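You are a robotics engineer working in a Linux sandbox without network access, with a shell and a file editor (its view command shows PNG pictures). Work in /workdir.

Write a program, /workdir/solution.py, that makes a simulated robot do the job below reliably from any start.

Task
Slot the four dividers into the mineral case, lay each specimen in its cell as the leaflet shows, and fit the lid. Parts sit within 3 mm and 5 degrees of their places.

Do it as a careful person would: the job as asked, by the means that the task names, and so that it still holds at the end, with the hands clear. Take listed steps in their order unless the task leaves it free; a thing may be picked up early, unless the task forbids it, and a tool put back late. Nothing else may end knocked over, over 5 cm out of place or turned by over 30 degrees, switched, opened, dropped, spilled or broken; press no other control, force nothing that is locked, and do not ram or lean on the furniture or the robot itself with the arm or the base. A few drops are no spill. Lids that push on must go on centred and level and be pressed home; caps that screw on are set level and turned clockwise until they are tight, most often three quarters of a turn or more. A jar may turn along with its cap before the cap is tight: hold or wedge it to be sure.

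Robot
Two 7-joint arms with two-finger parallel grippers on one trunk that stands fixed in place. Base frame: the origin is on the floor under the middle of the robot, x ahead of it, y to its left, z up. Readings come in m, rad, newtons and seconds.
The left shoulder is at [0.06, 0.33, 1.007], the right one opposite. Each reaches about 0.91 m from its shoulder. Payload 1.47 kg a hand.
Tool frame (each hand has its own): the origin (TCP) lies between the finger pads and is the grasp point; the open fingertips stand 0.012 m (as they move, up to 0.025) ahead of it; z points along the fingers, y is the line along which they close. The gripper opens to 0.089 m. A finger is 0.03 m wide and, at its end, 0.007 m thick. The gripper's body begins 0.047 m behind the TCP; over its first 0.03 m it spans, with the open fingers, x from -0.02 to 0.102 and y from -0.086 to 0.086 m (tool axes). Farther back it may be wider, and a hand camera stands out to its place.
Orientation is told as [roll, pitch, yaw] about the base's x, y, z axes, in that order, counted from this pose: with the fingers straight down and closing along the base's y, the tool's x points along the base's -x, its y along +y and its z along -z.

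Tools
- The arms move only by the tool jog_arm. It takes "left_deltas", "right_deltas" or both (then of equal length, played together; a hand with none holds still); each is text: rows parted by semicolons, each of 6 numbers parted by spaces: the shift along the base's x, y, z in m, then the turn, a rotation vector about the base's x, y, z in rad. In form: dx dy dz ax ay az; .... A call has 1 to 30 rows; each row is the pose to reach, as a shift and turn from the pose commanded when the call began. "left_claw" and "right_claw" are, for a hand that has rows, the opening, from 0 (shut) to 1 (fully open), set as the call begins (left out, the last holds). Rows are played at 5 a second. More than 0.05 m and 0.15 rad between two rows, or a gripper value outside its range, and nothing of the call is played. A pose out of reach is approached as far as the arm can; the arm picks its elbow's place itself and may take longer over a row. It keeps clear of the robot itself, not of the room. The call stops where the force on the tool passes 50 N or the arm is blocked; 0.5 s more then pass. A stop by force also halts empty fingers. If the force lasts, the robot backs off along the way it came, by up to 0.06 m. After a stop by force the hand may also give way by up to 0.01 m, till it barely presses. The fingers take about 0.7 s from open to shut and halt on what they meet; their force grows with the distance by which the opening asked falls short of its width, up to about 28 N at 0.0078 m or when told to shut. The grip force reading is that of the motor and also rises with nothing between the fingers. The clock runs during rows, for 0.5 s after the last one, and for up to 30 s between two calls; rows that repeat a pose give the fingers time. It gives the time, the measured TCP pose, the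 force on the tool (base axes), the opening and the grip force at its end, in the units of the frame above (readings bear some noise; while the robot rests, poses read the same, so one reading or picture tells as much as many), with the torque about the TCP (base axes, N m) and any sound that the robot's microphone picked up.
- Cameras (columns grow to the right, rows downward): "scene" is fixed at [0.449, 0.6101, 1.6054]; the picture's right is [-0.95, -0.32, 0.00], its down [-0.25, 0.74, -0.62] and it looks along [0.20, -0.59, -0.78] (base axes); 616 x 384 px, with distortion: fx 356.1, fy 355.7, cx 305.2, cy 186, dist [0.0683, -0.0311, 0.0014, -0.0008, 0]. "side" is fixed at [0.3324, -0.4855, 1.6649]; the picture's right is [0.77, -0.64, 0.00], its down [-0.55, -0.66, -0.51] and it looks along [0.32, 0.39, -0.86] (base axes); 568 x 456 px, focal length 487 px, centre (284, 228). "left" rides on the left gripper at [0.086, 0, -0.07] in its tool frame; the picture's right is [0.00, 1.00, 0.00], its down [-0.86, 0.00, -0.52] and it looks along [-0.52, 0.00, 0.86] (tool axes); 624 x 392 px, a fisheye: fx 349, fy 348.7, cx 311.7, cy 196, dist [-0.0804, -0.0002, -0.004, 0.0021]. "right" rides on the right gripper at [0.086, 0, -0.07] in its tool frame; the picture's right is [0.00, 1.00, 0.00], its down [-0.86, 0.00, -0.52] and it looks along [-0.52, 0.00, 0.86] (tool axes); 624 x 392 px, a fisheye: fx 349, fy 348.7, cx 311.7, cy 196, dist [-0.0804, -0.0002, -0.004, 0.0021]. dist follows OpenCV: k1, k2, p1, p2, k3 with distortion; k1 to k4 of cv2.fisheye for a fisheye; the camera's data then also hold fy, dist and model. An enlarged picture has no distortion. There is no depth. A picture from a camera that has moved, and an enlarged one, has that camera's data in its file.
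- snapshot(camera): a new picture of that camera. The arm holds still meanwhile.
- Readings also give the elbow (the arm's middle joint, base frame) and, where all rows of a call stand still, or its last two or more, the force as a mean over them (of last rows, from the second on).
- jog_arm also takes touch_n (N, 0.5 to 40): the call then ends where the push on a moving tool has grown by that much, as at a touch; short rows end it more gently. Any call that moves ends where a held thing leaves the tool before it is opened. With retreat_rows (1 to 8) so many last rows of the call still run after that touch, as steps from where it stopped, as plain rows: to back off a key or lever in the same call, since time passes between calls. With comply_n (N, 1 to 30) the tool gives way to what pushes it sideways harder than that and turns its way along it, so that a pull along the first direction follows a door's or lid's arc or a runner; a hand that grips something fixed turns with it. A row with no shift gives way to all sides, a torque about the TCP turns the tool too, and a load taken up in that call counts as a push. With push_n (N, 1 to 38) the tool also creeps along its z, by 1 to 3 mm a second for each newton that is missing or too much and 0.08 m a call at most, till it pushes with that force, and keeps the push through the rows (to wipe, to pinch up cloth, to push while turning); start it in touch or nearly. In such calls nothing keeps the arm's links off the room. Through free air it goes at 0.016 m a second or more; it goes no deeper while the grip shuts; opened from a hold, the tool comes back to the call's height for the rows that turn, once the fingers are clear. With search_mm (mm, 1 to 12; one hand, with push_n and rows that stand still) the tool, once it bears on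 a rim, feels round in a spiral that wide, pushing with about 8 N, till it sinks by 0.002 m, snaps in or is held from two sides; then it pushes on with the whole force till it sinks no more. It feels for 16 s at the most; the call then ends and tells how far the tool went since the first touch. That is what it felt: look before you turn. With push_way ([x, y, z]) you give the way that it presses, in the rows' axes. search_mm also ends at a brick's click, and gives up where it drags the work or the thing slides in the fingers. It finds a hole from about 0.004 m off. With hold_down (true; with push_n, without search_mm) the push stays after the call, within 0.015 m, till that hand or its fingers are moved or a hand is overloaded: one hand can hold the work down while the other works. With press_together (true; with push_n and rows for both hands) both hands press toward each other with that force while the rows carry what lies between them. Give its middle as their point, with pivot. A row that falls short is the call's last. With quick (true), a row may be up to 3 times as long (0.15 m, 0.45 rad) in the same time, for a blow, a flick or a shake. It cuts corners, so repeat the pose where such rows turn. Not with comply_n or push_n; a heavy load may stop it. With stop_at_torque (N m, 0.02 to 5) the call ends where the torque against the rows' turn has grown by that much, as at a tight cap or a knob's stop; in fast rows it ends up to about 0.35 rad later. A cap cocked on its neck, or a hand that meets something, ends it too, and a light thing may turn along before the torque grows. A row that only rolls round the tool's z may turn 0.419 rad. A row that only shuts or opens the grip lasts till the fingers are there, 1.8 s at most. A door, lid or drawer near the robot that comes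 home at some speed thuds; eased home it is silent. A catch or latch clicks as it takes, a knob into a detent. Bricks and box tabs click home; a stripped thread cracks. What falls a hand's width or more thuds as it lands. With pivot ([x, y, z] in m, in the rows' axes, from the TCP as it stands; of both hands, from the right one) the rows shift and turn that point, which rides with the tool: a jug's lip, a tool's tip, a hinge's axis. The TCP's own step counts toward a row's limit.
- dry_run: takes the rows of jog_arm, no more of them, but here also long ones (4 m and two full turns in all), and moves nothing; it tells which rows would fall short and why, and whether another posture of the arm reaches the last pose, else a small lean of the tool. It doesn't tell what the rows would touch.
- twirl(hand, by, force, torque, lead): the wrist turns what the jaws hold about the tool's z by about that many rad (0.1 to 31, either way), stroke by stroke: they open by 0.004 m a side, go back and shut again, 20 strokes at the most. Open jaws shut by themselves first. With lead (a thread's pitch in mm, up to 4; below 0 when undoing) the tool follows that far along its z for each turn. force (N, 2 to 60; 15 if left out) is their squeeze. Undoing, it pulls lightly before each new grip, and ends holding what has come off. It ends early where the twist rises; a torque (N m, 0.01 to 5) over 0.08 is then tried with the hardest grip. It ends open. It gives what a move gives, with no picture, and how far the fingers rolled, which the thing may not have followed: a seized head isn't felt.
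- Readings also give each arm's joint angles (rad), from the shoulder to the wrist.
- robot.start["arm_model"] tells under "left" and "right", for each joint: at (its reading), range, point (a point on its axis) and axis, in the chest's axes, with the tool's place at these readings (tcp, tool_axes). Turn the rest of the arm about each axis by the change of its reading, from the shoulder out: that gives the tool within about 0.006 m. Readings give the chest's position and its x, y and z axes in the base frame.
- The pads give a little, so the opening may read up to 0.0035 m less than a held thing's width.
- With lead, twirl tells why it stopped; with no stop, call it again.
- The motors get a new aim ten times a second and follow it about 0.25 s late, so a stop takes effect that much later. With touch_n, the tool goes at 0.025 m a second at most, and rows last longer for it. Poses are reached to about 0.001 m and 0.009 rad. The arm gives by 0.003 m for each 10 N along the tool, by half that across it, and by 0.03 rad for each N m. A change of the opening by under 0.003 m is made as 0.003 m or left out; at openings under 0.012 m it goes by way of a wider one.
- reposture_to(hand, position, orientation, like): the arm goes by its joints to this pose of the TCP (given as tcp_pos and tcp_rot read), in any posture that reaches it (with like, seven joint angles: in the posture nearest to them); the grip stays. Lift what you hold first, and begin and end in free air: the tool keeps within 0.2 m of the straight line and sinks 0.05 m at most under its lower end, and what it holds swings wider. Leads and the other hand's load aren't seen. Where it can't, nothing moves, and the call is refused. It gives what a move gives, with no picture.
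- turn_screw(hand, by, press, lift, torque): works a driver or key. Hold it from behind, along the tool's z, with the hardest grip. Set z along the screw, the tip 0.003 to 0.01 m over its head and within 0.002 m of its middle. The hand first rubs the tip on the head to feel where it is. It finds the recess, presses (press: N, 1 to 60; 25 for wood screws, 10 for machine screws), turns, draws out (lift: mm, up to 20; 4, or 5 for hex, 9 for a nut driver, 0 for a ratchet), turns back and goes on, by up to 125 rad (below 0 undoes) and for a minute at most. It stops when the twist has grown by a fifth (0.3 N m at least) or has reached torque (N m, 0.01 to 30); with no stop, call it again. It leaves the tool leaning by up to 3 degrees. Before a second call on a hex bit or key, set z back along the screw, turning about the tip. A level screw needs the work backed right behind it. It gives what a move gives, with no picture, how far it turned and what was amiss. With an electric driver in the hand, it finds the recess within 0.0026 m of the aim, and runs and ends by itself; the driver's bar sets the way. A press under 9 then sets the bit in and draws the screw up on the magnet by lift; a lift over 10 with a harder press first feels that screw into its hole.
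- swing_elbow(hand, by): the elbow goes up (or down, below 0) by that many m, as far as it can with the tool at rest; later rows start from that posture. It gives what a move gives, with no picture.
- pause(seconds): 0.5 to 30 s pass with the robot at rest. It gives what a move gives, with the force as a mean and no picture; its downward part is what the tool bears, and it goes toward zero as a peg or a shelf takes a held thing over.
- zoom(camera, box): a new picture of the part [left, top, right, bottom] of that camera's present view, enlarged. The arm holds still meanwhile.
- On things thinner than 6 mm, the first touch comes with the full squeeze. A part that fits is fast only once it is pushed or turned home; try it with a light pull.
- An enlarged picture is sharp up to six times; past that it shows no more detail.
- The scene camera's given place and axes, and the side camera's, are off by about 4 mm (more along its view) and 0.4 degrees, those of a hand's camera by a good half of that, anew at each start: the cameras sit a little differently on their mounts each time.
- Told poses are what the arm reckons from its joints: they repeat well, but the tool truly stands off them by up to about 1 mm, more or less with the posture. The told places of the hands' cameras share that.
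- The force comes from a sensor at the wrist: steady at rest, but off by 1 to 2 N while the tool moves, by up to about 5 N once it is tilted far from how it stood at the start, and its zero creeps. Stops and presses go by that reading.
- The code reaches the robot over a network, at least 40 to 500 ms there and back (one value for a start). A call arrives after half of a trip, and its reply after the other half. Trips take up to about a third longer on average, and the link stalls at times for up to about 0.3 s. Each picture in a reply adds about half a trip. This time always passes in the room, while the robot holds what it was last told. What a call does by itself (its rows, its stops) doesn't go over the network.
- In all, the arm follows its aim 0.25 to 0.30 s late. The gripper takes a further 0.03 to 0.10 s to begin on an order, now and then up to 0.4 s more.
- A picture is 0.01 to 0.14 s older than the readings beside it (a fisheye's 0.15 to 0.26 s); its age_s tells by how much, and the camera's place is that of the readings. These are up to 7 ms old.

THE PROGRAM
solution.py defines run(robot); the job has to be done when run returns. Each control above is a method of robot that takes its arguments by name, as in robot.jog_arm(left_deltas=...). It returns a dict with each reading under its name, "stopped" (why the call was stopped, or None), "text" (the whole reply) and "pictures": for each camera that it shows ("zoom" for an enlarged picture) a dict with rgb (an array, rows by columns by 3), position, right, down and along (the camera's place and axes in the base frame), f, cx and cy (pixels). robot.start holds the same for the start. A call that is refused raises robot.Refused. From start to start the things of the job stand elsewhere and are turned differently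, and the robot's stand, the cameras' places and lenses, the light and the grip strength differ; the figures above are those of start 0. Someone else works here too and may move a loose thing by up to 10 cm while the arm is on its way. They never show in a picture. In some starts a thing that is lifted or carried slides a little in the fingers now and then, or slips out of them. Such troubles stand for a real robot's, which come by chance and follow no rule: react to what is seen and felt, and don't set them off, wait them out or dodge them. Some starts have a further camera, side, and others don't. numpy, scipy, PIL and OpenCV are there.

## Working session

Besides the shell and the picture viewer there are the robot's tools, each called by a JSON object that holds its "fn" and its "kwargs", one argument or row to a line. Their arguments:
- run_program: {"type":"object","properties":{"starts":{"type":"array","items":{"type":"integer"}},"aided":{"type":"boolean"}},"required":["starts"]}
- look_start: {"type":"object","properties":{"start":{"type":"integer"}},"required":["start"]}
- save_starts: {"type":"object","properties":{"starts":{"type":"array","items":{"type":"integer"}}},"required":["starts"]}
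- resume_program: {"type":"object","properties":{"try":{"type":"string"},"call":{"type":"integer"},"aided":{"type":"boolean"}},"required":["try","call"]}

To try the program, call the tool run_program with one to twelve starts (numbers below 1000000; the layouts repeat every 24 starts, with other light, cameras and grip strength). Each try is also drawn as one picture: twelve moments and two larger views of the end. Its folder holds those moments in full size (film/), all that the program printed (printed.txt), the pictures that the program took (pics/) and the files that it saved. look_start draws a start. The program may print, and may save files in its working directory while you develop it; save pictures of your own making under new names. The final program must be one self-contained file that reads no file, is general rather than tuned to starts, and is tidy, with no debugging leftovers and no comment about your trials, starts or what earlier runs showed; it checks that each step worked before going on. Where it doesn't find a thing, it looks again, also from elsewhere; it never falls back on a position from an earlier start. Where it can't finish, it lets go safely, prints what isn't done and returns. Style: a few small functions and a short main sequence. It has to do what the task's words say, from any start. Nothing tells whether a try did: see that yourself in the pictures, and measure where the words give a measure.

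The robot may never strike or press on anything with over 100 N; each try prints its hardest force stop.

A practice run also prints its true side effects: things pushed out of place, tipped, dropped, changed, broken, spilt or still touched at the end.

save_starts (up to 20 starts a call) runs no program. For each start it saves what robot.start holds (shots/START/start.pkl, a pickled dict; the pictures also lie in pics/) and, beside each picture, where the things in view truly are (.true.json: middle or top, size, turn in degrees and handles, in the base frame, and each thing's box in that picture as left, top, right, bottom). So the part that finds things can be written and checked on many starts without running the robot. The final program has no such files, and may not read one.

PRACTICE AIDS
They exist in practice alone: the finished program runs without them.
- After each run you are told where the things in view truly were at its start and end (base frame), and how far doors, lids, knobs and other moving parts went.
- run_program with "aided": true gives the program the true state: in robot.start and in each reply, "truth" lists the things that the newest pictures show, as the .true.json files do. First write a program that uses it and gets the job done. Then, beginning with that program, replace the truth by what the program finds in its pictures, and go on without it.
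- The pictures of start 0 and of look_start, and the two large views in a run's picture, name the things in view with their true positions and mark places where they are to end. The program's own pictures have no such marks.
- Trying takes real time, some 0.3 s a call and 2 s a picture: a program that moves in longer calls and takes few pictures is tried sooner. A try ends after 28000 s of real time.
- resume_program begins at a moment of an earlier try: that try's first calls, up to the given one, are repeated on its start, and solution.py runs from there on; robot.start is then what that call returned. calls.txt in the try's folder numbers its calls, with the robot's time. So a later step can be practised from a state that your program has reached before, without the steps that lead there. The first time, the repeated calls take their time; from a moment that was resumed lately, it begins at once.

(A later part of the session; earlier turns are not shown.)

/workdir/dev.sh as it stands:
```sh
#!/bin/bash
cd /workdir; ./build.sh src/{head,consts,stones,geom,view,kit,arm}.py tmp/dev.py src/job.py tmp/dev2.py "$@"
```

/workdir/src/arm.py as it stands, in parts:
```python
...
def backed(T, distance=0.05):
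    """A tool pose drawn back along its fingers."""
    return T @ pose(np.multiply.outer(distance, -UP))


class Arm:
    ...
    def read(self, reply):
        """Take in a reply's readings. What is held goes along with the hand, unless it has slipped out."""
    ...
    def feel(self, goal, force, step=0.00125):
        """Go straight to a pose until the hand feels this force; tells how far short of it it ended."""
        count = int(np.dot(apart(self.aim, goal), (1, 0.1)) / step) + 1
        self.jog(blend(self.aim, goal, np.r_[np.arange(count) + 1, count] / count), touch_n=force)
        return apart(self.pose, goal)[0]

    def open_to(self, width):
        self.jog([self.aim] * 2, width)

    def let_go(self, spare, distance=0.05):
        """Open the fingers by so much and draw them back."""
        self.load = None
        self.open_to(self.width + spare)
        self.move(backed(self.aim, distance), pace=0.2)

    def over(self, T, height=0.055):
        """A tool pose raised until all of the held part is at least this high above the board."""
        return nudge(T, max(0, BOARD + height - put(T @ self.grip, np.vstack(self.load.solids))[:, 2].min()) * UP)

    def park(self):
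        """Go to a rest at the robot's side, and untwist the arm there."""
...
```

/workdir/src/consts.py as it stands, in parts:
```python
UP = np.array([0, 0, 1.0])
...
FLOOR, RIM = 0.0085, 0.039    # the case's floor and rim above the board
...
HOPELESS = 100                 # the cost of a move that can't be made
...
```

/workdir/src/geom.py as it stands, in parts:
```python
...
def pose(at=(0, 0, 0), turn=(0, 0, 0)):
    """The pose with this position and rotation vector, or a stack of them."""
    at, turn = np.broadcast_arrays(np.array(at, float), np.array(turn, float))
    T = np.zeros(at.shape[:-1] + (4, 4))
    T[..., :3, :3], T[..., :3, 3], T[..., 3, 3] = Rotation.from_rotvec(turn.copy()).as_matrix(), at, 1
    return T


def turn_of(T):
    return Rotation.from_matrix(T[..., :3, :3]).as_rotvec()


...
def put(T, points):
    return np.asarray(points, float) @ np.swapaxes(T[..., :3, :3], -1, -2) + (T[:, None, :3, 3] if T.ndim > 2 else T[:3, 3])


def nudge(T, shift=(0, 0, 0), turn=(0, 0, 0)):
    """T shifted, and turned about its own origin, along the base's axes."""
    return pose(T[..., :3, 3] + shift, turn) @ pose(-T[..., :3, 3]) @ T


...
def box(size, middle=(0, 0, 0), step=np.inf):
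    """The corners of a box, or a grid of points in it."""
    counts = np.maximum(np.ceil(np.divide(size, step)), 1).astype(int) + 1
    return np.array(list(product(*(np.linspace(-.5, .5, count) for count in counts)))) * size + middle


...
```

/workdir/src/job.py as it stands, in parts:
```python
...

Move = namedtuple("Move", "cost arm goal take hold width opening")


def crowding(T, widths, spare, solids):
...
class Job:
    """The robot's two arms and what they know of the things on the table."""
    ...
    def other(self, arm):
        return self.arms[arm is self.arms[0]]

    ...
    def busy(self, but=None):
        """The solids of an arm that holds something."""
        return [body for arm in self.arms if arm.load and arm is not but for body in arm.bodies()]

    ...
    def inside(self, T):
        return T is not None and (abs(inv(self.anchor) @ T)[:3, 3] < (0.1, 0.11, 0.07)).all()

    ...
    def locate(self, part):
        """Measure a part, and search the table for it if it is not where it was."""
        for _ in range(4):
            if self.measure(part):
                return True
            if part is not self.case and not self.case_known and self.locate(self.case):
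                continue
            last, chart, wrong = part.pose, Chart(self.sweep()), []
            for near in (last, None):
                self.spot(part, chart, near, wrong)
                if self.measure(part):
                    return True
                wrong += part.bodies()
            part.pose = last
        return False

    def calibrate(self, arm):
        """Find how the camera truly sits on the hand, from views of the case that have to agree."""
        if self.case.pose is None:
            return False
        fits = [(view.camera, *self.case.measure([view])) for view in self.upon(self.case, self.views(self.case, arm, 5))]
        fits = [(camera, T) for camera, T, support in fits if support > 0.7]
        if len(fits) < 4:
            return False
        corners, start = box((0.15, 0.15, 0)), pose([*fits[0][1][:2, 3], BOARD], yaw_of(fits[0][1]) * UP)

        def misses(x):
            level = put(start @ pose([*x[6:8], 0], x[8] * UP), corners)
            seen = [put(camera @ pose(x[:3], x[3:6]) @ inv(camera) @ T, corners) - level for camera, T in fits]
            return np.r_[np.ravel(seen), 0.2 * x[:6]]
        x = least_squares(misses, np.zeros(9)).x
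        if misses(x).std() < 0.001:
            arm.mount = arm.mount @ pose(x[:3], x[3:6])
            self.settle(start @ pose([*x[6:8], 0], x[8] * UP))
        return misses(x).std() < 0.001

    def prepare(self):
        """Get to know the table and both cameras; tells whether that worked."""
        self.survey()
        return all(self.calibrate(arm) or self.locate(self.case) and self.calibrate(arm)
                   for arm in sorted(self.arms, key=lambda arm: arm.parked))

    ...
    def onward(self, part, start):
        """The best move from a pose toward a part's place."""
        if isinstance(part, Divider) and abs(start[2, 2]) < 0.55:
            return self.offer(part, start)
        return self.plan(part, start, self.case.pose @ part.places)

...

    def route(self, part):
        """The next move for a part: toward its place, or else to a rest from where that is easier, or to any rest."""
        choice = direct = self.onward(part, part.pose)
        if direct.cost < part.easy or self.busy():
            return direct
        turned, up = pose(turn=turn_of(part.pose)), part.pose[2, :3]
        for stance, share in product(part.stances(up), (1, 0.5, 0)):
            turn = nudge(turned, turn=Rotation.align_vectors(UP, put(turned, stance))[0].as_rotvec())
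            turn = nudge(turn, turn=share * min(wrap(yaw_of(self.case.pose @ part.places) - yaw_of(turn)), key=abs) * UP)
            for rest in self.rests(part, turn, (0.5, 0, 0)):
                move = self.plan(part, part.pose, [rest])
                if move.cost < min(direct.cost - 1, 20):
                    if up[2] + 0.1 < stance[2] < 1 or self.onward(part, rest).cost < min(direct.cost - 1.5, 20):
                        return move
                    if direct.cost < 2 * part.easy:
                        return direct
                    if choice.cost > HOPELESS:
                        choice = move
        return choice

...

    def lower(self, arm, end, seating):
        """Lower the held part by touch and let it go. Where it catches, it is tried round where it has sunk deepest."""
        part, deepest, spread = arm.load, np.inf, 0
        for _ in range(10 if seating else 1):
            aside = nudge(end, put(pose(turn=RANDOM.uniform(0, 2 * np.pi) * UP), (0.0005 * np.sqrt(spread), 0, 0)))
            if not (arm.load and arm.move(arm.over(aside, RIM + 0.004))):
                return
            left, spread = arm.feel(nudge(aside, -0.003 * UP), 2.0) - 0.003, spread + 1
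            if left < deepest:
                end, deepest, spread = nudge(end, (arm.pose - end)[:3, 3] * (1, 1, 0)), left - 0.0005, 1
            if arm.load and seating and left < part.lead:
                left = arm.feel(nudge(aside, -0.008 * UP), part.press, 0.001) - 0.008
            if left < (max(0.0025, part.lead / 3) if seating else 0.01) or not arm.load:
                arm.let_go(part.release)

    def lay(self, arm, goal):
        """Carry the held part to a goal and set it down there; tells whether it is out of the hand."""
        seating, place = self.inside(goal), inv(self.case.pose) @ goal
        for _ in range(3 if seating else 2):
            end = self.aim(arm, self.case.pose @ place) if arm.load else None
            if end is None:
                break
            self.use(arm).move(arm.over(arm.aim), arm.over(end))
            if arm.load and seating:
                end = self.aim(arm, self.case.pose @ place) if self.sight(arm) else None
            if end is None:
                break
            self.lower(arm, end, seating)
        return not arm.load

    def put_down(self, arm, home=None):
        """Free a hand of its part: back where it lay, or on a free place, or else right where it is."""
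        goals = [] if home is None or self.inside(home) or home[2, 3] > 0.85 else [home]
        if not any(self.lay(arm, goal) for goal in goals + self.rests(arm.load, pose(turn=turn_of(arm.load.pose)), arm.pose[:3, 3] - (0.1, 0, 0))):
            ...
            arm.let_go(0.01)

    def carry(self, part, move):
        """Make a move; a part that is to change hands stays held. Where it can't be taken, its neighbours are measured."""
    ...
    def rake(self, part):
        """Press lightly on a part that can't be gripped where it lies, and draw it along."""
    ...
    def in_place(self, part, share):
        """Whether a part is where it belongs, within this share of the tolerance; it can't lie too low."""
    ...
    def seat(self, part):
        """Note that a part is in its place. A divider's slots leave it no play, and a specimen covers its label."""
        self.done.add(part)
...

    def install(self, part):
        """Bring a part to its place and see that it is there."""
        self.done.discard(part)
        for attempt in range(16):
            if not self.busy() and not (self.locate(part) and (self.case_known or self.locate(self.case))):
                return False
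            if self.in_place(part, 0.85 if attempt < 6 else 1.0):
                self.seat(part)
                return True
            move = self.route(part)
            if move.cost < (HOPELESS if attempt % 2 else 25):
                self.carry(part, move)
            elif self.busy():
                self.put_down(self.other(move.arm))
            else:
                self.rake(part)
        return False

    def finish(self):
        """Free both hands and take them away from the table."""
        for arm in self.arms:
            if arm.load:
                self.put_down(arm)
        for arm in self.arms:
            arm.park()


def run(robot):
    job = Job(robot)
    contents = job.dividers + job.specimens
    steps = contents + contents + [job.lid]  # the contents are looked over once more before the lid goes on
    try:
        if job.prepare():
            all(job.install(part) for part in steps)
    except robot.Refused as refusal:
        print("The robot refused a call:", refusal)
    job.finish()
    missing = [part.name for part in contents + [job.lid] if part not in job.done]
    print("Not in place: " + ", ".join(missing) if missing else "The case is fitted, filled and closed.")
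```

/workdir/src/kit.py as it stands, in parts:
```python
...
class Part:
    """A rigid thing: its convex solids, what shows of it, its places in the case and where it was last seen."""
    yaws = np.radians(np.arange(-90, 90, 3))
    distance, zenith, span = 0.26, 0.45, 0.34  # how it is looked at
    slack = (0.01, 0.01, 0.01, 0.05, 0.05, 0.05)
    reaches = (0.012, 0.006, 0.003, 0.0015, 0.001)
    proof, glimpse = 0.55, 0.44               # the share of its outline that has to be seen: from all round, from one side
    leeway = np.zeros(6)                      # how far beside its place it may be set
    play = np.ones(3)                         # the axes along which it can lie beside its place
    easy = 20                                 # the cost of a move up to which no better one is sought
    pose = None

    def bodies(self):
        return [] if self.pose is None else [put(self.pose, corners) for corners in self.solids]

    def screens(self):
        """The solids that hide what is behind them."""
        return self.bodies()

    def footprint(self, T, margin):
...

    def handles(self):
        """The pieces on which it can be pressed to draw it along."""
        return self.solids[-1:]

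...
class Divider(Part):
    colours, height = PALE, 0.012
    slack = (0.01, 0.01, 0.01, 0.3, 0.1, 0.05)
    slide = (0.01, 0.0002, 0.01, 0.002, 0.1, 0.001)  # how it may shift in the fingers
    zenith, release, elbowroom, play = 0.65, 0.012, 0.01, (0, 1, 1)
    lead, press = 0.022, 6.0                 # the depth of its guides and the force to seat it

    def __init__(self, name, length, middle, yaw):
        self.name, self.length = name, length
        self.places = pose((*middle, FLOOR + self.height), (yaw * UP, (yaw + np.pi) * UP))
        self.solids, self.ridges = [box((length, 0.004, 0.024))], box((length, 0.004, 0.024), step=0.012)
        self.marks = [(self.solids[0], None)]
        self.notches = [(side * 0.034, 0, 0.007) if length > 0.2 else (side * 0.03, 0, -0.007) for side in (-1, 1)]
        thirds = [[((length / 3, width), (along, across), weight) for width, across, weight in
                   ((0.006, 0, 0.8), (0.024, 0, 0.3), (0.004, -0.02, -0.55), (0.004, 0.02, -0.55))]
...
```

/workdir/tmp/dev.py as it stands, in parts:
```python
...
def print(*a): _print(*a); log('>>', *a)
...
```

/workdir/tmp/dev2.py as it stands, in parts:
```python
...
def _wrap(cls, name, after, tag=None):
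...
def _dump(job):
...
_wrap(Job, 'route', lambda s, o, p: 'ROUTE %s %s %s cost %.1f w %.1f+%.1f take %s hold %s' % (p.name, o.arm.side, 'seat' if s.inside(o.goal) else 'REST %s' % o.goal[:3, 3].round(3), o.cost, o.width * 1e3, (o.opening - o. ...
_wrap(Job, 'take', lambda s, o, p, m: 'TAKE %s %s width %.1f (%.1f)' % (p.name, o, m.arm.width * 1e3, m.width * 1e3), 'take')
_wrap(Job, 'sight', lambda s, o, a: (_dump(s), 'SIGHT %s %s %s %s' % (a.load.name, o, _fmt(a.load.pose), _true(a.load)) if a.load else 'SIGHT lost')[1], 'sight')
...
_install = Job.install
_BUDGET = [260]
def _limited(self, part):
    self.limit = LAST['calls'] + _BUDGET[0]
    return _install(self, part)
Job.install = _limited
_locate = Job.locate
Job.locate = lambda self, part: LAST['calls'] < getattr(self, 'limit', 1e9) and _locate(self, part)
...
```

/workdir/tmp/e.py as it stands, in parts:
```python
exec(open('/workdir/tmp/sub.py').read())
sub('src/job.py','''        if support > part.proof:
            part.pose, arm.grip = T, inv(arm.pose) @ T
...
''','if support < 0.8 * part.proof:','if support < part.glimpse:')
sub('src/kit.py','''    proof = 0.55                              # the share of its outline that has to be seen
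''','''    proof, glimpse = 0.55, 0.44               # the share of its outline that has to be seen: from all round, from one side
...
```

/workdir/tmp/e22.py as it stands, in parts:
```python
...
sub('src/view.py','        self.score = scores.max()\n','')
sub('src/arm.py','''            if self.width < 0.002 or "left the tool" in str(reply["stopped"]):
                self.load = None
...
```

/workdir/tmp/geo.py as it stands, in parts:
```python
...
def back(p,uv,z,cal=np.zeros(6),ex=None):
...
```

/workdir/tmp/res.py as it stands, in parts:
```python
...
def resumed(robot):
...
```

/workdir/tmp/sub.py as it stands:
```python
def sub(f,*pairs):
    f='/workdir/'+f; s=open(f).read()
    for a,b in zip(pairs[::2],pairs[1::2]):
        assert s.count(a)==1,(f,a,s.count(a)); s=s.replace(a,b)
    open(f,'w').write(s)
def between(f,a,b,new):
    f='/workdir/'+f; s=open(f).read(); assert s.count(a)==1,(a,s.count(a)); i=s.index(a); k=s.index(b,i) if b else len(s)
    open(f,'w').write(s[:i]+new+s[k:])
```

```bash
cd /workdir; grep TAP runs/033_start35/log.txt; grep -m3 "touch_n" runs/033_start35/log.txt | cut -c1-420
```

```text
TAP 0 6 sunk 4.1 dF [0.4 0.3 0.8] dM [ 0.    0.06 -0.01] m0 [-0.01 -0.05  0.01]
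TAP 0 4 sunk 4.2 dF [0.1 0.  0.5] dM [0.04 0.05 0.  ] m0 [-0.02  0.01  0.  ]
TAP 0 3 sunk 4.4 dF [-0.5  0.6  0.6] dM [-0.03 -0.05  0.02] m0 [ 0.   -0.01  0.01]
TAP 0 2 sunk 4.4 dF [-0.6 -0.6  0.2] dM [ 0.1  -0.09  0.03] m0 [-0.05  0.06 -0.01]
TAP 0 1 sunk 21.4 dF [ 0.4 -0.4 -0.2] dM [ 0.    0.03 -0.01] m0 [ 0.02 -0.03  0.01]
TAP 0 0 sunk 21.6 dF [-0.1 -0.4 -0.6] dM [ 0.04 -0.01  0.02] m0 [-0.09  0.04 -0.01]
TAP 0 -1 sunk 3.8 dF [-0.4  0.   0.8] dM [-0.13 -0.07  0.01] m0 [-0.01  0.06 -0.01]
TAP 0 -2 sunk 3.5 dF [ 0.  -0.1  0. ] dM [0.   0.01 0.  ] m0 [-0.04  0.02  0.  ]
TAP 0 -3 sunk 4.1 dF [-0.4 -0.5  0.8] dM [-0.07 -0.04  0.  ] m0 [-0.03  0.03  0.  ]
TAP 0 -4 sunk 4.2 dF [ 0.  -0.2  0.2] dM [0.   0.01 0.  ] m0 [ 0.01 -0.02  0.01]
TAP 0 -6 sunk 4.1 dF [0.2 0.3 0.7] dM [-0.18  0.01  0.01] m0 [0.   0.01 0.  ]
TAP 1 0 sunk 11.7 dF [-0.2 -0.1  0.3] dM [-0.04  0.01 -0.02] m0 [-0.01  0.01  0.  ]
TAP 2 0 sunk 11.3 dF [-0.2  0.   0.5] dM [ 0.04  0.03 -0.01] m0 [-0.04  0.    0.01]
TAP 3 0 sunk 10.9 dF [-0.4  0.7  1. ] dM [-0.14 -0.09  0.02] m0 [0.05 0.05 0.  ]
TAP 4 0 sunk 11.0 dF [-0.5 -0.3  0.1] dM [-0.02 -0.08  0.03] m0 [-0.01  0.03  0.  ]
TAP -1 0 sunk 21.5 dF [ 0.2 -0.6 -0.3] dM [ 0.07 -0.04  0.05] m0 [-0.03  0.02  0.  ]
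TAP -2 0 sunk 5.2 dF [ 0.  -0.1 -0.2] dM [0.01 0.01 0.01] m0 [0.04 0.   0.  ]
TAP -3 0 sunk 11.9 dF [0.8 0.3 0.3] dM [-0.02 -0.07  0.01] m0 [ 0.04 -0.02  0.01]
TAP -4 0 sunk 10.8 dF [-0.4  0.1  1.2] dM [-0.05 -0.08  0.03] m0 [-0.05  0.07 -0.01]
TAP 0 0 sunk 11.4 dF [0.3 0.1 0.2] dM [-0.04  0.08 -0.02] m0 [ 0.   -0.06  0.01]
   c2 t190 l 19 [0.7046 0.0651 0.7987] [-1.57  0.   -0.18] err [-0.2  0.  17.9] [ 2.  1. -0.] F [0.1, 0.3, 0.3] w 0.0041 24.8 q [ 0.4  0.9 -0.1  1.1  0.3  1.1 -1.4] {'touch_n': 2.0} M [-0.01, 0.01, 0.0] SHORT ["stopped in row 6 (left hand): the force on the tool changed by as much as was asked; the commanded pose now lies on the row's line, as far along as the tool got"]
   c5 t194 l 19 [0.7046 0.0631 0.7987] [-1.57  0.   -0.18] err [-0.5 -0.2 17.8] [ 0.  2. -0.] F [0.2, 0.0, -0.2] w 0.0041 25.3 q [ 0.4  0.9 -0.1  1.1  0.3  1.1 -1.4] {'touch_n': 2.0} M [0.02, 0.06, 0.0] SHORT ["stopped in row 5 (left hand): the force on the tool changed by as much as was asked; the commanded pose now lies on the row's line, as far along as the tool got"]
   c8 t198 l 19 [0.7046 0.0621 0.7987] [-1.57  0.   -0.18] err [ 0.3 -0.5 17.6] [2. 1. 2.] F [-0.6, 0.5, -0.1] w 0.0041 25.1 q [ 0.4  0.9 -0.1  1.1  0.3  1.1 -1.4] {'touch_n': 2.0} M [-0.03, -0.06, 0.03] SHORT ["stopped in row 5 (left hand): the force on the tool changed by as much as was asked; the commanded pose now lies on the row's line, as far along as the tool got"]
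```

```bash
cd /workdir; mkdir -p old/src9b; cp src/* old/src9b/; cat > tmp/e1.py <<'E'
exec(open('/workdir/tmp/sub.py').read())
between('src/job.py','    def lower(self, arm, end, seating):','    def lay(self, arm, goal):','''    def lower(self, arm, end, seating):
        """Lower the held part by touch and let it go. Where it catches, it is tried round where it has sunk deepest."""
        part, deepest, tries = arm.load, np.inf, 0
        for _ in range(part.taps if seating else 1):
            aside = nudge(end, part.pose[:3, :3] @ part.probe(tries, deepest) * (1, 1, 0))
            if not (arm.load and arm.move(arm.over(aside, RIM + 0.004))):
                return
            left, tries = arm.feel(nudge(aside, -0.003 * UP), 2.0) - 0.003, tries + 1
            if left < deepest - 0.002:
                end, deepest, tries = aside, left, 1
            if arm.load and seating and left < part.lead:
                left = arm.feel(nudge(aside, -0.008 * UP), part.press, 0.001) - 0.008
            if left < (max(0.0025, part.lead / 3) if seating else 0.01) or not arm.load:
                arm.let_go(part.release, snug=seating and part in self.specimens)

''')
sub('src/arm.py','''    def let_go(self, spare, distance=0.05):
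        """Open the fingers by so much and draw them back."""
        self.load = None
        self.open_to(self.width + spare)
''','''    def let_go(self, spare, distance=0.05, snug=False):
        """Open the fingers by so much and draw them back. In a snug cell they narrow early, so as not to lift its walls."""
        self.load, opening = None, self.width + spare
        self.open_to(opening)
        if snug:
            self.move(backed(self.aim, 0.011), pace=0.1)
            self.open_to(opening - 0.0035)
''')
sub('src/kit.py','''    easy = 20                                 # the cost of a move up to which no better one is sought
''','''    easy = 20                                 # the cost of a move up to which no better one is sought
    taps = 10                                 # how often it is lowered onto its place before it is looked at again
''','''    def handles(self):
        """The pieces on which it can be pressed to draw it along."""
''','''    def probe(self, tries, left):
        """How far aside to lower it after so many tries that ended so high: along a spiral."""
        return put(pose(turn=2.4 * tries * UP), (0.0006 * np.sqrt(tries), 0, 0))

    def handles(self):
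        """The pieces on which it can be pressed to draw it along."""
''','''    def handles(self):
        return [box((0.03, 0.004, 0.024)''','''    def probe(self, tries, left):
        """To and fro: lengthwise while it lands on the rim, and sideways once it lands on its guides."""
        return (-1) ** tries * np.ceil(tries / 2) * np.array((0.0012, 0, 0) if left > 0.0265 else (0, 0.0008, 0))

    def handles(self):
        return [box((0.03, 0.004, 0.024)''','''    lead, press = 0.022, 6.0                 # the depth of its guides and the force to seat it
''','''    lead, press, taps = 0.022, 6.0, 12       # the depth of its guides and the force to seat it
''')
between('src/job.py','    def route(self, part):','        turned, up = pose(','''    def route(self, part):
        """The next move for a part: toward its place, or else to a rest."""
        direct = self.onward(part, part.pose)
        return direct if direct.cost < part.easy or self.busy() else self.detour(part, direct)

    def detour(self, part, direct=NO_MOVE):
        """A move to a rest from where a part's place is easier to reach, or else the direct one, or one to any rest."""
        choice = direct
''')
sub('src/job.py','''Move = namedtuple("Move", "cost arm goal take hold width opening")
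''','''Move = namedtuple("Move", "cost arm goal take hold width opening")
NO_MOVE = Move(np.inf, *[None] * 6)
''')
between('src/job.py','    def install(self, part):','    def finish(self):','''    def install(self, part):
        """Bring a part to its place and see that it is there."""
        for attempt in range(12):
            if not self.busy() and not (self.locate(part) and (self.case_known or self.locate(self.case))):
                return False
            if self.in_place(part, 0.85 if attempt < 6 else 1.0):
                self.seat(part)
                return True
            move = self.route(part)
            if move.cost < (HOPELESS if attempt % 2 else 25):
                self.carry(part, move)
            elif self.busy():
                self.put_down(self.other(move.arm))
            else:
                self.rake(part)
        self.free_hands()
        return False

    def inspect(self):
        """Look again at all that has been put in its place."""
        for part in [part for part in self.things if part in self.done]:
            self.done.remove(part)
            if self.locate(part) and self.in_place(part, 1.0):
                self.seat(part)

    def unstack(self):
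        """Take loose dividers out of the case from the top down; the short ones go too if a long one has to."""
        long, short = self.dividers[:2], self.dividers[2:]
        if not self.done.issuperset(long):
            self.done.difference_update(short)
        for _ in range(10):
            loose = [part for part in self.dividers if part not in self.done and self.inside(part.pose)]
            loose = [part for part in loose if self.locate(part) and self.inside(part.pose)]
            for part in sorted(loose, key=lambda part: -part.pose[2, 3] - 0.008 * (part in short)):
                move = self.detour(part)
                if move.cost < HOPELESS:
                    self.carry(part, move)
                    break
            else:
                return

    def fill(self):
        """Put in the dividers and then the specimens, until a look over them all finds nothing amiss."""
        contents = self.dividers + self.specimens
        for _ in range(5):
            all(part in self.done or self.install(part) for part in contents)
            self.inspect()
            if self.done.issuperset(contents):
                return True
            self.unstack()
        return False

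    def free_hands(self):
        for arm in self.arms:
            if arm.load:
                self.put_down(arm)

''')
s=open('src/job.py').read(); s=s[:s.index('    def finish(self):')]+'''    def finish(self):
        """Free both hands and take them away from the table."""
        self.free_hands()
        for arm in self.arms:
            arm.park()


def run(robot):
    job = Job(robot)
    try:
        if job.prepare() and job.fill():
            job.install(job.lid)
    except robot.Refused as refusal:
        print("The robot refused a call:", refusal)
    job.finish()
    missing = [part.name for part in [*job.dividers, *job.specimens, job.lid] if part not in job.done]
    print("Not in place: " + ", ".join(missing) if missing else "The case is fitted, filled and closed.")
'''
open('src/job.py','w').write(s)
E
python3 tmp/e1.py; sed -n '/def route/,/def aim/p' src/job.py; grep -h "feel 2N left" runs/022*/log.txt runs/032*/log.txt | awk '{printf "%d\n",$4+0.5}' | sort -n | uniq -c | tr '\n' ';'
```

```text
    def route(self, part):
        """The next move for a part: toward its place, or else to a rest."""
        direct = self.onward(part, part.pose)
        return direct if direct.cost < part.easy or self.busy() else self.detour(part, direct)

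    def detour(self, part, direct=NO_MOVE):
        """A move to a rest from where a part's place is easier to reach, or else the direct one, or one to any rest."""
        choice = direct
        turned, up = pose(turn=turn_of(part.pose)), part.pose[2, :3]
        for stance, share in product(part.stances(up), (1, 0.5, 0)):
            turn = nudge(turned, turn=Rotation.align_vectors(UP, put(turned, stance))[0].as_rotvec())
            turn = nudge(turn, turn=share * min(wrap(yaw_of(self.case.pose @ part.places) - yaw_of(turn)), key=abs) * UP)
            for rest in self.rests(part, turn, (0.5, 0, 0)):
                move = self.plan(part, part.pose, [rest])
                if move.cost < min(direct.cost - 1, 20):
                    if up[2] + 0.1 < stance[2] < 1 or self.onward(part, rest).cost < min(direct.cost - 1.5, 20):
                        return move
                    if direct.cost < 2 * part.easy:
                        return direct
                    if choice.cost > HOPELESS:
                        choice = move
        return choice

    def aim(self, arm, goal):
      9 2;    176 3;     61 4;      6 5;      4 6;      3 7;      3 8;      1 9;      2 11;      1 12;      6 13;      3 14;      4 19;      1 21;      2 23;      5 24;      9 25;     13 26;     16 27;      4 28;      1 29;      3 31;      9 32;     15 33;     21 34;     41 35;     10 37;     80 38;
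```

```bash
cd /workdir; cat > tmp/e2.py <<'E'
exec(open('/workdir/tmp/sub.py').read())
sub('src/job.py','''            if not self.busy() and not (self.locate(part) and (self.case_known or self.locate(self.case))):
                return False
''','''            if not (self.busy() or self.review(part)):
                return False
''','''            if self.locate(part) and self.in_place(part, 1.0):
                self.seat(part)
''','''            if any(self.review(part) and self.in_place(part, 1.0) for _ in range(2)):
                self.seat(part)
''','''    def calibrate(self, arm):''','''    def review(self, part):
        """Locate a part, and the case too if its pose is in doubt; tells whether both are known."""
        return self.locate(part) and (self.case_known or self.locate(self.case))

    def calibrate(self, arm):''','''        contents = self.dividers + self.specimens
        for _ in range(5):
            all(part in self.done or self.install(part) for part in contents)
            self.inspect()
            if self.done.issuperset(contents):
''','''        for _ in range(4):
            if all(self.install(part) for part in self.dividers if part not in self.done):
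                for part in [part for part in self.specimens if part not in self.done]:
                    self.install(part)
            self.inspect()
            if self.done.issuperset(self.dividers + self.specimens):
''','''        choice = direct
        turned, up = pose(turn=turn_of(part.pose)), part.pose[2, :3]
''','''        choice, turned, up = direct, pose(turn=turn_of(part.pose)), part.pose[2, :3]
''')
sub('tmp/dev2.py',"_wrap(Job, 'take'","""_wrap(Job, 'detour', lambda s, o, p, *k: 'DETOUR %s %s cost %.1f' % (p.name, None if o.goal is None else o.goal[:3, 3].round(3), o.cost))
_wrap(Job, 'inspect', lambda s, o: (_dump(s), 'INSPECT missing %s call %d' % ([t.name for t in s.dividers + s.specimens if t not in s.done], LAST['calls']))[1])
_wrap(Job, 'unstack', lambda s, o: (_dump(s), 'UNSTACK call %d' % LAST['calls'])[1])
_wrap(Job, 'take'""","""    self.limit = LAST['calls'] + _BUDGET[0]
    return _install(self, part)
""","""    self.limit = LAST['calls'] + _BUDGET[0]
    out = _install(self, part); self.limit = 1e9
    return out
""")
E
python3 tmp/e2.py; python3 tmp/mkres.py 032_start43:553 ; cat > tmp/x6.py <<'E'

def run(robot):
    job = resumed(robot)
    job.done = set(job.dividers)
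    job.inspect(); job.unstack()
    print([job.install(part) for part in job.dividers if part not in job.done])
    job.done.update(job.specimens)
    print(job.fill() and job.install(job.lid))
    job.finish()
E
./dev.sh tmp/res.py tmp/x6.py
```

```text
/workdir/runs/032_start43/state_0198.pk 1635.0 ['malachite', 'sulphur', 'far long divider', 'obsidian', 'left short divider', 'sodalite', 'quartz', 'rhodonite', 'calcite', 'near long divider', 'jasper', 'amethyst', 'right short divider']
```

{"fn": "resume_program", "kwargs": {
  "try": "032_start43",
  "call": 553
}}

```text
start 43: the program ran to its end; ended at 5183 s after 1212 calls; force stops 0; side effects: none; picture: runs/034_start43/film.png
truly, at the start (base frame, m): mineral case middle [0.674, 0.005, 0.767], turned -90.0 degrees; long divider middle [0.55, 0.27, 0.76], turned -90.0 degrees; short divider middle [0.77, -0.26, 0.76], turned -90.0 degrees; long divider middle [0.59, 0.27, 0.76], turned -90.0 degrees; short divider middle [0.81, -0.26, 0.76], turned -90.0 degrees; jasper specimen middle [0.563, -0.261, 0.759], turned -72.0 degrees; malachite specimen middle [0.564, -0.185, 0.759], turned -63.0 degrees; quartz specimen middle [0.716, -0.287, 0.759], turned 53.0 degrees; sodalite specimen middle [0.684, -0.366, 0.759], turned -63.0 degrees; sulphur specimen middle [0.624, -0.2, 0.759], turned 140.0 degrees; amethyst specimen middle [0.6, -0.312, 0.759], turned 168.0 degrees; rhodonite specimen middle [0.563, -0.397, 0.755], turned 119.0 degrees; obsidian specimen middle [0.701, -0.186, 0.759], turned -66.0 degrees; calcite specimen middle [0.632, -0.26, 0.759], turned -107.0 degrees; glazed case lid middle [0.73, 0.275, 0.764], turned -90.0 degrees; blue craft board middle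 [0.685, 0.005, 0.748], turned -90.0 degrees
truly, at the end (base frame, m): mineral case middle [0.674, 0.003, 0.767], turned -90.0 degrees; long divider middle [0.645, 0.003, 0.768], turned -90.0 degrees; short divider middle [0.674, -0.031, 0.768], turned -180.0 degrees; long divider middle [0.704, 0.003, 0.768], turned 90.0 degrees; short divider middle [0.674, 0.037, 0.768], turned -180.0 degrees; jasper specimen middle [0.738, 0.071, 0.767], turned -89.0 degrees; malachite specimen middle [0.738, 0.003, 0.767], turned -90.0 degrees; quartz specimen middle [0.737, -0.065, 0.767], turned -87.0 degrees; sodalite specimen middle [0.678, 0.071, 0.767], turned -89.0 degrees; sulphur specimen middle [0.678, 0.003, 0.767], turned -90.0 degrees; amethyst specimen middle [0.678, -0.064, 0.767], turned -91.0 degrees; rhodonite specimen middle [0.617, 0.07, 0.767], turned -90.0 degrees; obsidian specimen middle [0.617, 0.003, 0.767], turned -90.0 degrees; calcite specimen middle [0.618, -0.065, 0.767], turned -90.0 degrees; glazed case lid middle [0.675, 0.003, 0.797], turned -90.0 degrees
[True, True, True, True]
True
```

```bash
cd /workdir; grep -E "^(MEASURE|ROUTE|RAKE|TAKE|INSTALL|CARRY|SIGHT|DETOUR|INSPECT|UNSTACK|SWEEP|PUTDOWN)" runs/034_start43/log.txt | grep -v "^TAKE.*True" | sed 's/ divider//; s/  */ /g' | cut -c1-140 | head -150
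```

```text
MEASURE far long True [710.4 9.6 783.8] yaw -89.5 tilt 12.5 off [-6.9 7.3 15.3] mm [8.6 9. 0.3] deg (2s)
MEASURE far long True [710.5 10.1 784.3] yaw -89.5 tilt 12.5 off [-6.8 7.5 15.8] mm [8.7 9. 0.3] deg (2s)
MEASURE near long True [650.3 6.5 783.8] yaw -89.7 tilt 11.6 off [-4.2 6.9 15.3] mm [7.5 8.8 0.1] deg (2s)
MEASURE near long True [650.1 6.7 783.9] yaw -89.7 tilt 11.5 off [-3.9 6.9 15.4] mm [7.3 8.9 0.2] deg (2s)
MEASURE left short True [679.9 41.5 791.6] yaw -177.4 tilt 10.2 off [-6.5 -4.9 23.1] mm [-8.8 5.1 2.4] deg (2s)
MEASURE left short True [679.7 41.5 791.7] yaw -177.4 tilt 10.2 off [-6.7 -4.6 23.2] mm [-8.8 5.2 2.4] deg (2s)
MEASURE right short True [679.7 -25.7 785.3] yaw -176.1 tilt 13.7 off [-6.4 -5.5 16.8] mm [-8.7 10.6 3.6] deg (2s)
MEASURE right short True [679.6 -25.5 784.9] yaw -176.1 tilt 13.9 off [-6.5 -5.4 16.4] mm [-8.9 10.6 3.7] deg (2s)
INSPECT missing ['far long', 'near long divider', 'left short divider', 'right short divider', 'jasper', 'malachite', 'quartz', 'sodalite', 
MEASURE far long True [710.4 10. 784.1] yaw -89.5 tilt 12.4 off [-7.3 7.5 15.6] mm [8.5 9. 0.3] deg (2s)
MEASURE near long True [650.2 6.6 783.9] yaw -89.7 tilt 11.5 off [-3.7 7. 15.4] mm [7.3 8.8 0.2] deg (2s)
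MEASURE left short True [680. 41.3 791.7] yaw -177.4 tilt 10.1 off [-6.5 -4.8 23.2] mm [-8.7 5.1 2.4] deg (2s)
MEASURE right short True [679.8 -25.7 785.3] yaw -176.1 tilt 13.6 off [-6.5 -4.9 16.8] mm [-8.5 10.6 3.7] deg (2s)
DETOUR left short [0.556 0.139 0.76 ] cost 0.7 (20s)
CARRY left short off [ 116.2 -101.6 -8.2] mm [0.2 0. 0.2] deg (1s)
MEASURE far long True [706. 38.8 776.9] yaw -99.2 tilt 90.0 off [-35.8 3.2 8.4] mm [89.7 8.6 -7.4] deg (2s)
MEASURE near long False [650.6 6.5 783.9] yaw -89.2 tilt 11.5 off [-3.7 7. 15.4] mm [7.3 8.8 0.2] deg (2s)
SWEEP (0s)
MEASURE near long False [706. 148. 760.] yaw -81.0 tilt 0.0 (2s)
MEASURE near long False [ 846. -148. 760.] yaw -87.0 tilt 0.0 (2s)
MEASURE near long False [650.3 6.4 783.9] yaw -89.7 tilt 11.5 off [-3.7 7. 15.4] mm [7.3 8.8 0.2] deg (2s)
SWEEP (0s)
MEASURE near long False [876. 82. 760.] yaw -90.0 tilt 0.0 (2s)
MEASURE near long False [848. 184. 760.] yaw 87.0 tilt 0.0 (2s)
MEASURE near long False [650.2 6.5 783.9] yaw -89.6 tilt 11.5 off [-3.7 7. 15.4] mm [7.3 8.8 0.2] deg (2s)
SWEEP (0s)
MEASURE near long False [876. -58. 760.] yaw -90.0 tilt 0.0 (2s)
MEASURE near long False [876. 86. 760.] yaw -87.0 tilt 0.0 (2s)
MEASURE near long False [650.1 6.5 783.9] yaw -89.7 tilt 11.5 off [-3.7 7. 15.4] mm [7.3 8.8 0.2] deg (2s)
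SWEEP (0s)
MEASURE near long False [876. 118. 760.] yaw -90.0 tilt 0.0 (2s)
MEASURE near long False [706. 148. 760.] yaw -81.0 tilt 0.0 (2s)
MEASURE right short True [676.6 20.2 791.2] yaw -163.9 tilt 5.3 off [ -3.7 -51.2 22.7] mm [-5.4 -0. 15.9] deg (2s)
DETOUR right short [ 0.556 -0.141 0.76 ] cost 0.6 (17s)
CARRY right short off [117.3 110. -8.2] mm [-0.1 -0.1 0.1] deg (1s)
MEASURE far long True [706. 38.8 777.3] yaw -99.3 tilt 90.0 off [-35.6 2.8 8.8] mm [89.7 8.7 -7.5] deg (2s)
MEASURE near long False [650.1 6.5 783.9] yaw -89.6 tilt 11.5 off [-3.7 7. 15.4] mm [7.3 8.8 0.2] deg (2s)
SWEEP (0s)
MEASURE near long False [876. 82. 760.] yaw -90.0 tilt 0.0 (2s)
MEASURE near long False [876. -60. 760.] yaw -90.0 tilt 0.0 (2s)
MEASURE near long False [650.2 7. 783.9] yaw -89.7 tilt 11.5 off [-3.7 7. 15.4] mm [7.3 8.8 0.2] deg (2s)
SWEEP (0s)
MEASURE near long False [874. -58. 760.] yaw -90.0 tilt 0.0 (2s)
MEASURE near long False [876. 88. 760.] yaw -87.0 tilt 0.0 (2s)
MEASURE near long False [650.3 6.6 783.9] yaw -89.6 tilt 11.5 off [-3.7 7. 15.4] mm [7.3 8.8 0.2] deg (2s)
SWEEP (0s)
MEASURE near long True [633.3 45.9 787.1] yaw -63.8 tilt 17.7 off [-43.2 -10.7 18.6] mm [11.3 13.8 26. ] deg (2s)
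DETOUR near long [ 0.616 -0.261 0.76 ] cost 0.9 (29s)
CARRY near long off [263.6 -27.9 -8.1] mm [-0.1 0.2 0.2] deg (1s)
MEASURE far long True [706.2 38.8 777.3] yaw -99.6 tilt 90.0 off [-35.9 2.8 8.8] mm [89.7 8.8 -7.6] deg (2s)
DETOUR far long [ 0.576 -0.261 0.75 ] cost 11.5 (10s)
PUTDOWN (3s)
CARRY far long off [263.5 -27.3 -0.4] mm [89.6 9. -7.7] deg (4s)
UNSTACK call 455 (186s)
MEASURE far long True [ 676.4 -259.2 750.6] yaw -89.2 tilt 90.4 (2s)
ROUTE far long right REST [0.636 0. 0.87 ] cost 10.6 w 24.0+16.0 take [ 1.59 -0. -0. ] hold [ 0. -0. 0.79] (3s)
CARRY far long off [ -3.4 67.6 100.9] mm [35.2 35.2 84.7] deg (0s)
ROUTE far long left seat cost 7.2 w 4.0+14.6 take [ 0.09 0.25 -0.73] hold [-1.57 0. -0.23] (4s)
SIGHT far long True [703.9 3.3 816.2] yaw 90.1 tilt 0.1 (1s)
CARRY far long off [-0.7 -0.1 -0.2] mm [0.2 0.1 0. ] deg (4s)
MEASURE far long True [703.5 2.2 768.1] yaw 90.2 tilt 0.1 off [-1. -0.3 -0.4] mm [-0. 0. 0.] deg (2s)
INSTALL far long True call 503 t 3019 (14s)
MEASURE near long True [ 616.6 -260.2 760.4] yaw -89.8 tilt 0.2 (2s)
ROUTE near long right seat cost 1.7 w 4.0+15.9 take [1.57 0. 0.13] hold [ 1.57 -0. 0.13] (13s)
SIGHT near long True [642.8 3.2 815.6] yaw -89.8 tilt 0.2 (1s)
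CARRY near long off [-0. 0.4 0.6] mm [0. 0. 0.1] deg (4s)
MEASURE near long True [643.2 2.8 767.8] yaw -89.9 tilt 0.2 off [-0. 0.2 -0.7] mm [-0.1 -0.1 -0. ] deg (2s)
INSTALL near long True call 541 t 3145 (22s)
MEASURE left short True [557.1 139. 759.9] yaw -179.6 tilt 0.1 (2s)
ROUTE left short left seat cost 1.7 w 4.0+14.9 take [ 0.01 0.19 -0. ] hold [0. 0.19 0. ] (15s)
SIGHT left short True [673. 37.3 815.2] yaw -179.8 tilt 0.1 (1s)
CARRY left short off [-0.6 0.4 -0.7] mm [-0. 0.1 -0. ] deg (4s)
MEASURE left short True [673.3 37.5 768. ] yaw -179.7 tilt 0.4 off [ 0.4 0.3 -0.5] mm [-0.4 0.1 0.1] deg (2s)
INSTALL left short True call 576 t 3252 (23s)
MEASURE right short True [ 556.5 -141.3 760.2] yaw -179.6 tilt 0.2 (2s)
ROUTE right short right seat cost 1.7 w 4.0+15.8 take [0.01 0.25 0. ] hold [0. 0.25 0. ] (13s)
SIGHT right short True [673. -30.3 815.7] yaw -179.7 tilt 0.3 (1s)
CARRY right short off [-0.2 -0.1 0.4] mm [-0.1 0. 0. ] deg (4s)
MEASURE right short True [673.9 -30.5 768.3] yaw -179.9 tilt 0.4 off [-0.4 -0.4 -0.2] mm [-0.4 0.1 -0. ] deg (2s)
INSTALL right short True call 613 t 3372 (21s)
MEASURE far long True [703.4 3.2 769. ] yaw 90.2 tilt 0.1 off [-0.1 -0.5 0.5] mm [-0. -0.1 0.2] deg (2s)
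MEASURE near long True [643.4 2.9 768.5] yaw -89.8 tilt 0.1 off [-0.2 -0.1 0. ] mm [-0.1 -0. 0.1] deg (2s)
MEASURE left short True [673.1 37.1 768.7] yaw -179.8 tilt 0.7 off [0.1 0.4 0.2] mm [-0.7 0.1 0.1] deg (2s)
MEASURE right short True [673.8 -30.6 768.7] yaw -179.9 tilt 0.6 off [-0.1 -0.5 0.2] mm [-0.6 0.1 0. ] deg (2s)
MEASURE jasper True [736.3 71.4 766.6] yaw 0.3 tilt 0.0 off [ 0.4 0.3 -0.4] mm [-0. -0. 0.2] deg (1s)
MEASURE malachite True [737. 3.8 767.7] yaw -0.2 tilt 0.3 off [0.8 0. 0.7] mm [-0.2 0.3 -0.3] deg (1s)
MEASURE quartz True [736. -64. 767.2] yaw 2.9 tilt 0.7 off [0.1 0.6 0.2] mm [0.3 0.6 2.8] deg (1s)
MEASURE sodalite True [676.2 71.7 766.6] yaw 0.6 tilt 0.9 off [ 0.8 0.5 -0.4] mm [-0.3 -0.8 0.5] deg (1s)
MEASURE sulphur True [677.3 3.8 767.3] yaw -0.1 tilt 0.4 off [1. 0.7 0.3] mm [ 0.4 -0.1 -0.1] deg (1s)
MEASURE amethyst True [676.8 -63.8 767.4] yaw -0.4 tilt 0.9 off [0.2 0.7 0.4] mm [ 0.4 -0.8 -0.5] deg (1s)
MEASURE rhodonite True [616.6 70.6 767.3] yaw 0.1 tilt 0.4 off [-0.1 -0.3 0.3] mm [-0.2 -0.3 0. ] deg (1s)
MEASURE obsidian True [615.4 13.5 767.4] yaw 3.3 tilt 0.3 off [-1.1 10.1 0.4] mm [-0.2 0.2 3.2] deg (2s)
MEASURE obsidian True [615.4 13.3 767. ] yaw 3.4 tilt 0.4 off [-1.2 10.4 -0. ] mm [-0.3 0.4 3.3] deg (1s)
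MEASURE calcite True [617.1 -64.1 767.1] yaw 0.0 tilt 0.5 off [0.5 0.5 0.1] mm [ 0.1 -0.5 -0.1] deg (1s)
INSPECT missing ['obsidian'] call 736 (22s)
UNSTACK call 736 (0s)
MEASURE obsidian True [615.5 13.6 767.9] yaw 3.1 tilt 0.3 off [-1. 11. 0.9] mm [-0.1 -0.3 3. ] deg (1s)
DETOUR obsidian [0.616 0.003 0.767] cost 111.0 (176s)
ROUTE obsidian left seat cost 111.0 w 34.5+6.8 take [-2.48 0. 0.01] hold [-2.54 -0. 0.01] (190s)
RAKE obsidian [619.2 7.3 767.9] yaw 3.1 tilt 0.3 (15s)
MEASURE obsidian True [622. 4.9 767.3] yaw 3.2 tilt 0.3 off [5.3 2.7 0.3] mm [-0. -0.3 3.2] deg (1s)
DETOUR obsidian [0.617 0.002 0.767] cost 110.6 (150s)
ROUTE obsidian left seat cost 110.6 w 34.6+14.0 take [ 0.68 0.02 -0.01] hold [ 0.62 0.02 -0.01] (164s)
RAKE obsidian [623.2 1.2 767.3] yaw 3.0 tilt 0.3 (11s)
MEASURE obsidian True [623.2 -0.7 767.3] yaw 3.3 tilt 0.4 off [ 6.5 -2.9 0.3] mm [-0.2 -0.4 3.2] deg (1s)
DETOUR obsidian [0.617 0.002 0.767] cost 110.8 (149s)
ROUTE obsidian left seat cost 110.8 w 34.8+13.8 take [ 0.68 -0. -0.07] hold [ 0.62 -0.01 -0.07] (161s)
RAKE obsidian [623.4 -0.7 767.3] yaw 3.2 tilt 0.4 (14s)
MEASURE obsidian True [623.7 -0.5 766.8] yaw 3.6 tilt 0.0 off [ 6.9 -2.6 -0.2] mm [0. 0. 3.4] deg (1s)
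DETOUR obsidian [0.617 0.002 0.767] cost 110.6 (157s)
ROUTE obsidian left seat cost 110.6 w 34.7+16.0 take [ 0.65 -0.04 -0.04] hold [ 0.59 -0.04 -0.04] (170s)
RAKE obsidian [624.1 -1. 766.8] yaw -9.6 tilt 0.0 (13s)
MEASURE obsidian True [623. -1.5 767.5] yaw 1.6 tilt 0.5 off [ 5.7 -4. 0.5] mm [-0.3 0.4 1.5] deg (1s)
DETOUR obsidian [0.617 0.002 0.767] cost 110.6 (161s)
ROUTE obsidian left seat cost 110.6 w 34.6+15.5 take [-2.52 -0.04 -0.03] hold [-2.55 -0.03 -0.03] (173s)
RAKE obsidian [623.6 -3.9 767.5] yaw -1.1 tilt 0.5 (14s)
MEASURE obsidian True [622.7 -3.7 767.4] yaw -1.2 tilt 0.3 off [ 5.7 -6.4 0.4] mm [-0.3 0.1 -1.3] deg (1s)
DETOUR obsidian [0.617 0.003 0.767] cost 110.5 (168s)
ROUTE obsidian right seat cost 110.5 w 34.6+13.0 take [ 0.54 -0.03 -0. ] hold [ 0.56 -0.02 0. ] (181s)
RAKE obsidian [625.9 -6.8 767.4] yaw -1.6 tilt 0.3 (13s)
MEASURE obsidian True [627.9 -7.7 767.7] yaw -1.0 tilt 0.6 off [ 10.7 -10.2 0.7] mm [-0.6 0.1 -1.2] deg (1s)
DETOUR obsidian [0.617 0.002 0.767] cost 110.5 (159s)
ROUTE obsidian right seat cost 110.5 w 34.6+15.3 take [ 0.58 -0.04 -0.04] hold [ 0.6 -0.03 -0.03] (172s)
RAKE obsidian [627.3 0.6 767.7] yaw 0.4 tilt 0.6 (13s)
MEASURE obsidian True [627.3 -3.3 767.3] yaw -1.6 tilt 0.4 off [ 9.6 -5.7 0.3] mm [-0.4 -0.1 -1.8] deg (1s)
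DETOUR obsidian [0.618 0.002 0.767] cost 110.6 (154s)
ROUTE obsidian left seat cost 110.6 w 34.6+9.8 take [-2.58 0.01 0. ] hold [-2.55 0.01 0.01] (166s)
RAKE obsidian [623.9 -3.3 767.3] yaw 3.5 tilt 0.4 (13s)
MEASURE obsidian True [628.6 -1.3 767.3] yaw 0.7 tilt 0.6 off [11.1 -4.3 0.3] mm [-0.2 -0.5 0.5] deg (2s)
DETOUR obsidian [0.617 0.003 0.767] cost 111.0 (164s)
ROUTE obsidian right seat cost 111.0 w 34.6+15.5 take [0.58 0.03 0.02] hold [0.57 0.02 0.03] (175s)
RAKE obsidian [624.1 -1.3 767.3] yaw -2.3 tilt 0.6 (13s)
MEASURE obsidian True [620.2 -1.5 767.2] yaw 0.1 tilt 0.4 off [ 2.9 -4. 0.2] mm [-0.2 -0.4 -0. ] deg (2s)
DETOUR obsidian [ 0.556 -0.161 0.759] cost 6.7 (75s)
ROUTE obsidian right REST [ 0.556 -0.161 0.759] cost 6.7 w 35.9+3.2 take [ 2.59 0.09 -0.04] hold [ 2.59 0.08 -0.04] (89s)
TAKE obsidian False width 38.7 (35.9) (0s)
MEASURE sulphur True [678.5 3.8 767.3] yaw -0.1 tilt 0.3 off [1. 0.5 0.3] mm [ 0.3 -0. -0.2] deg (1s)
MEASURE rhodonite True [617. 70.2 767. ] yaw 0.1 tilt 0.4 off [-0.4 -0.2 0. ] mm [-0.4 -0.2 0. ] deg (1s)
MEASURE calcite True [618.4 -64.8 767.1] yaw -0.0 tilt 0.6 off [1.1 0.5 0.1] mm [ 0. -0.6 -0.2] deg (1s)
CARRY obsidian off [ 1.4 -4.3 -0.1] mm [-0.1 -0.2 0.3] deg (4s)
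MEASURE obsidian True [622.3 -4.6 766.7] yaw 6.6 tilt 0.2 off [ 4.9 -7.1 -0.3] mm [-0.2 -0.1 6.5] deg (2s)
DETOUR obsidian [ 0.556 -0.201 0.759] cost 5.9 (83s)
ROUTE obsidian right REST [ 0.556 -0.201 0.759] cost 5.9 w 35.1+3.6 take [-0.59 -0.04 -0.02] hold [-0.59 -0.04 -0.01] (96s)
CARRY obsidian off [ -61.5 -203.1 -8.6] mm [-0.3 -0.2 6.4] deg (1s)
MEASURE obsidian True [ 556.3 -200.6 758.9] yaw 7.5 tilt 0.5 (1s)
DETOUR obsidian [0.617 0.002 0.767] cost 4.2 (18s)
ROUTE obsidian left seat cost 4.2 w 35.0+13.1 take [-2.41 0.03 -0.09] hold [-2.54 0.01 -0.11] (26s)
SIGHT obsidian True [616.5 2.2 814.3] yaw -1.5 tilt 1.8 (0s)
CARRY obsidian off [ 0. -0.3 0.3] mm [-0.1 0.2 0.2] deg (3s)
INSTALL obsidian False call 949 t 4624 (1905s)
```

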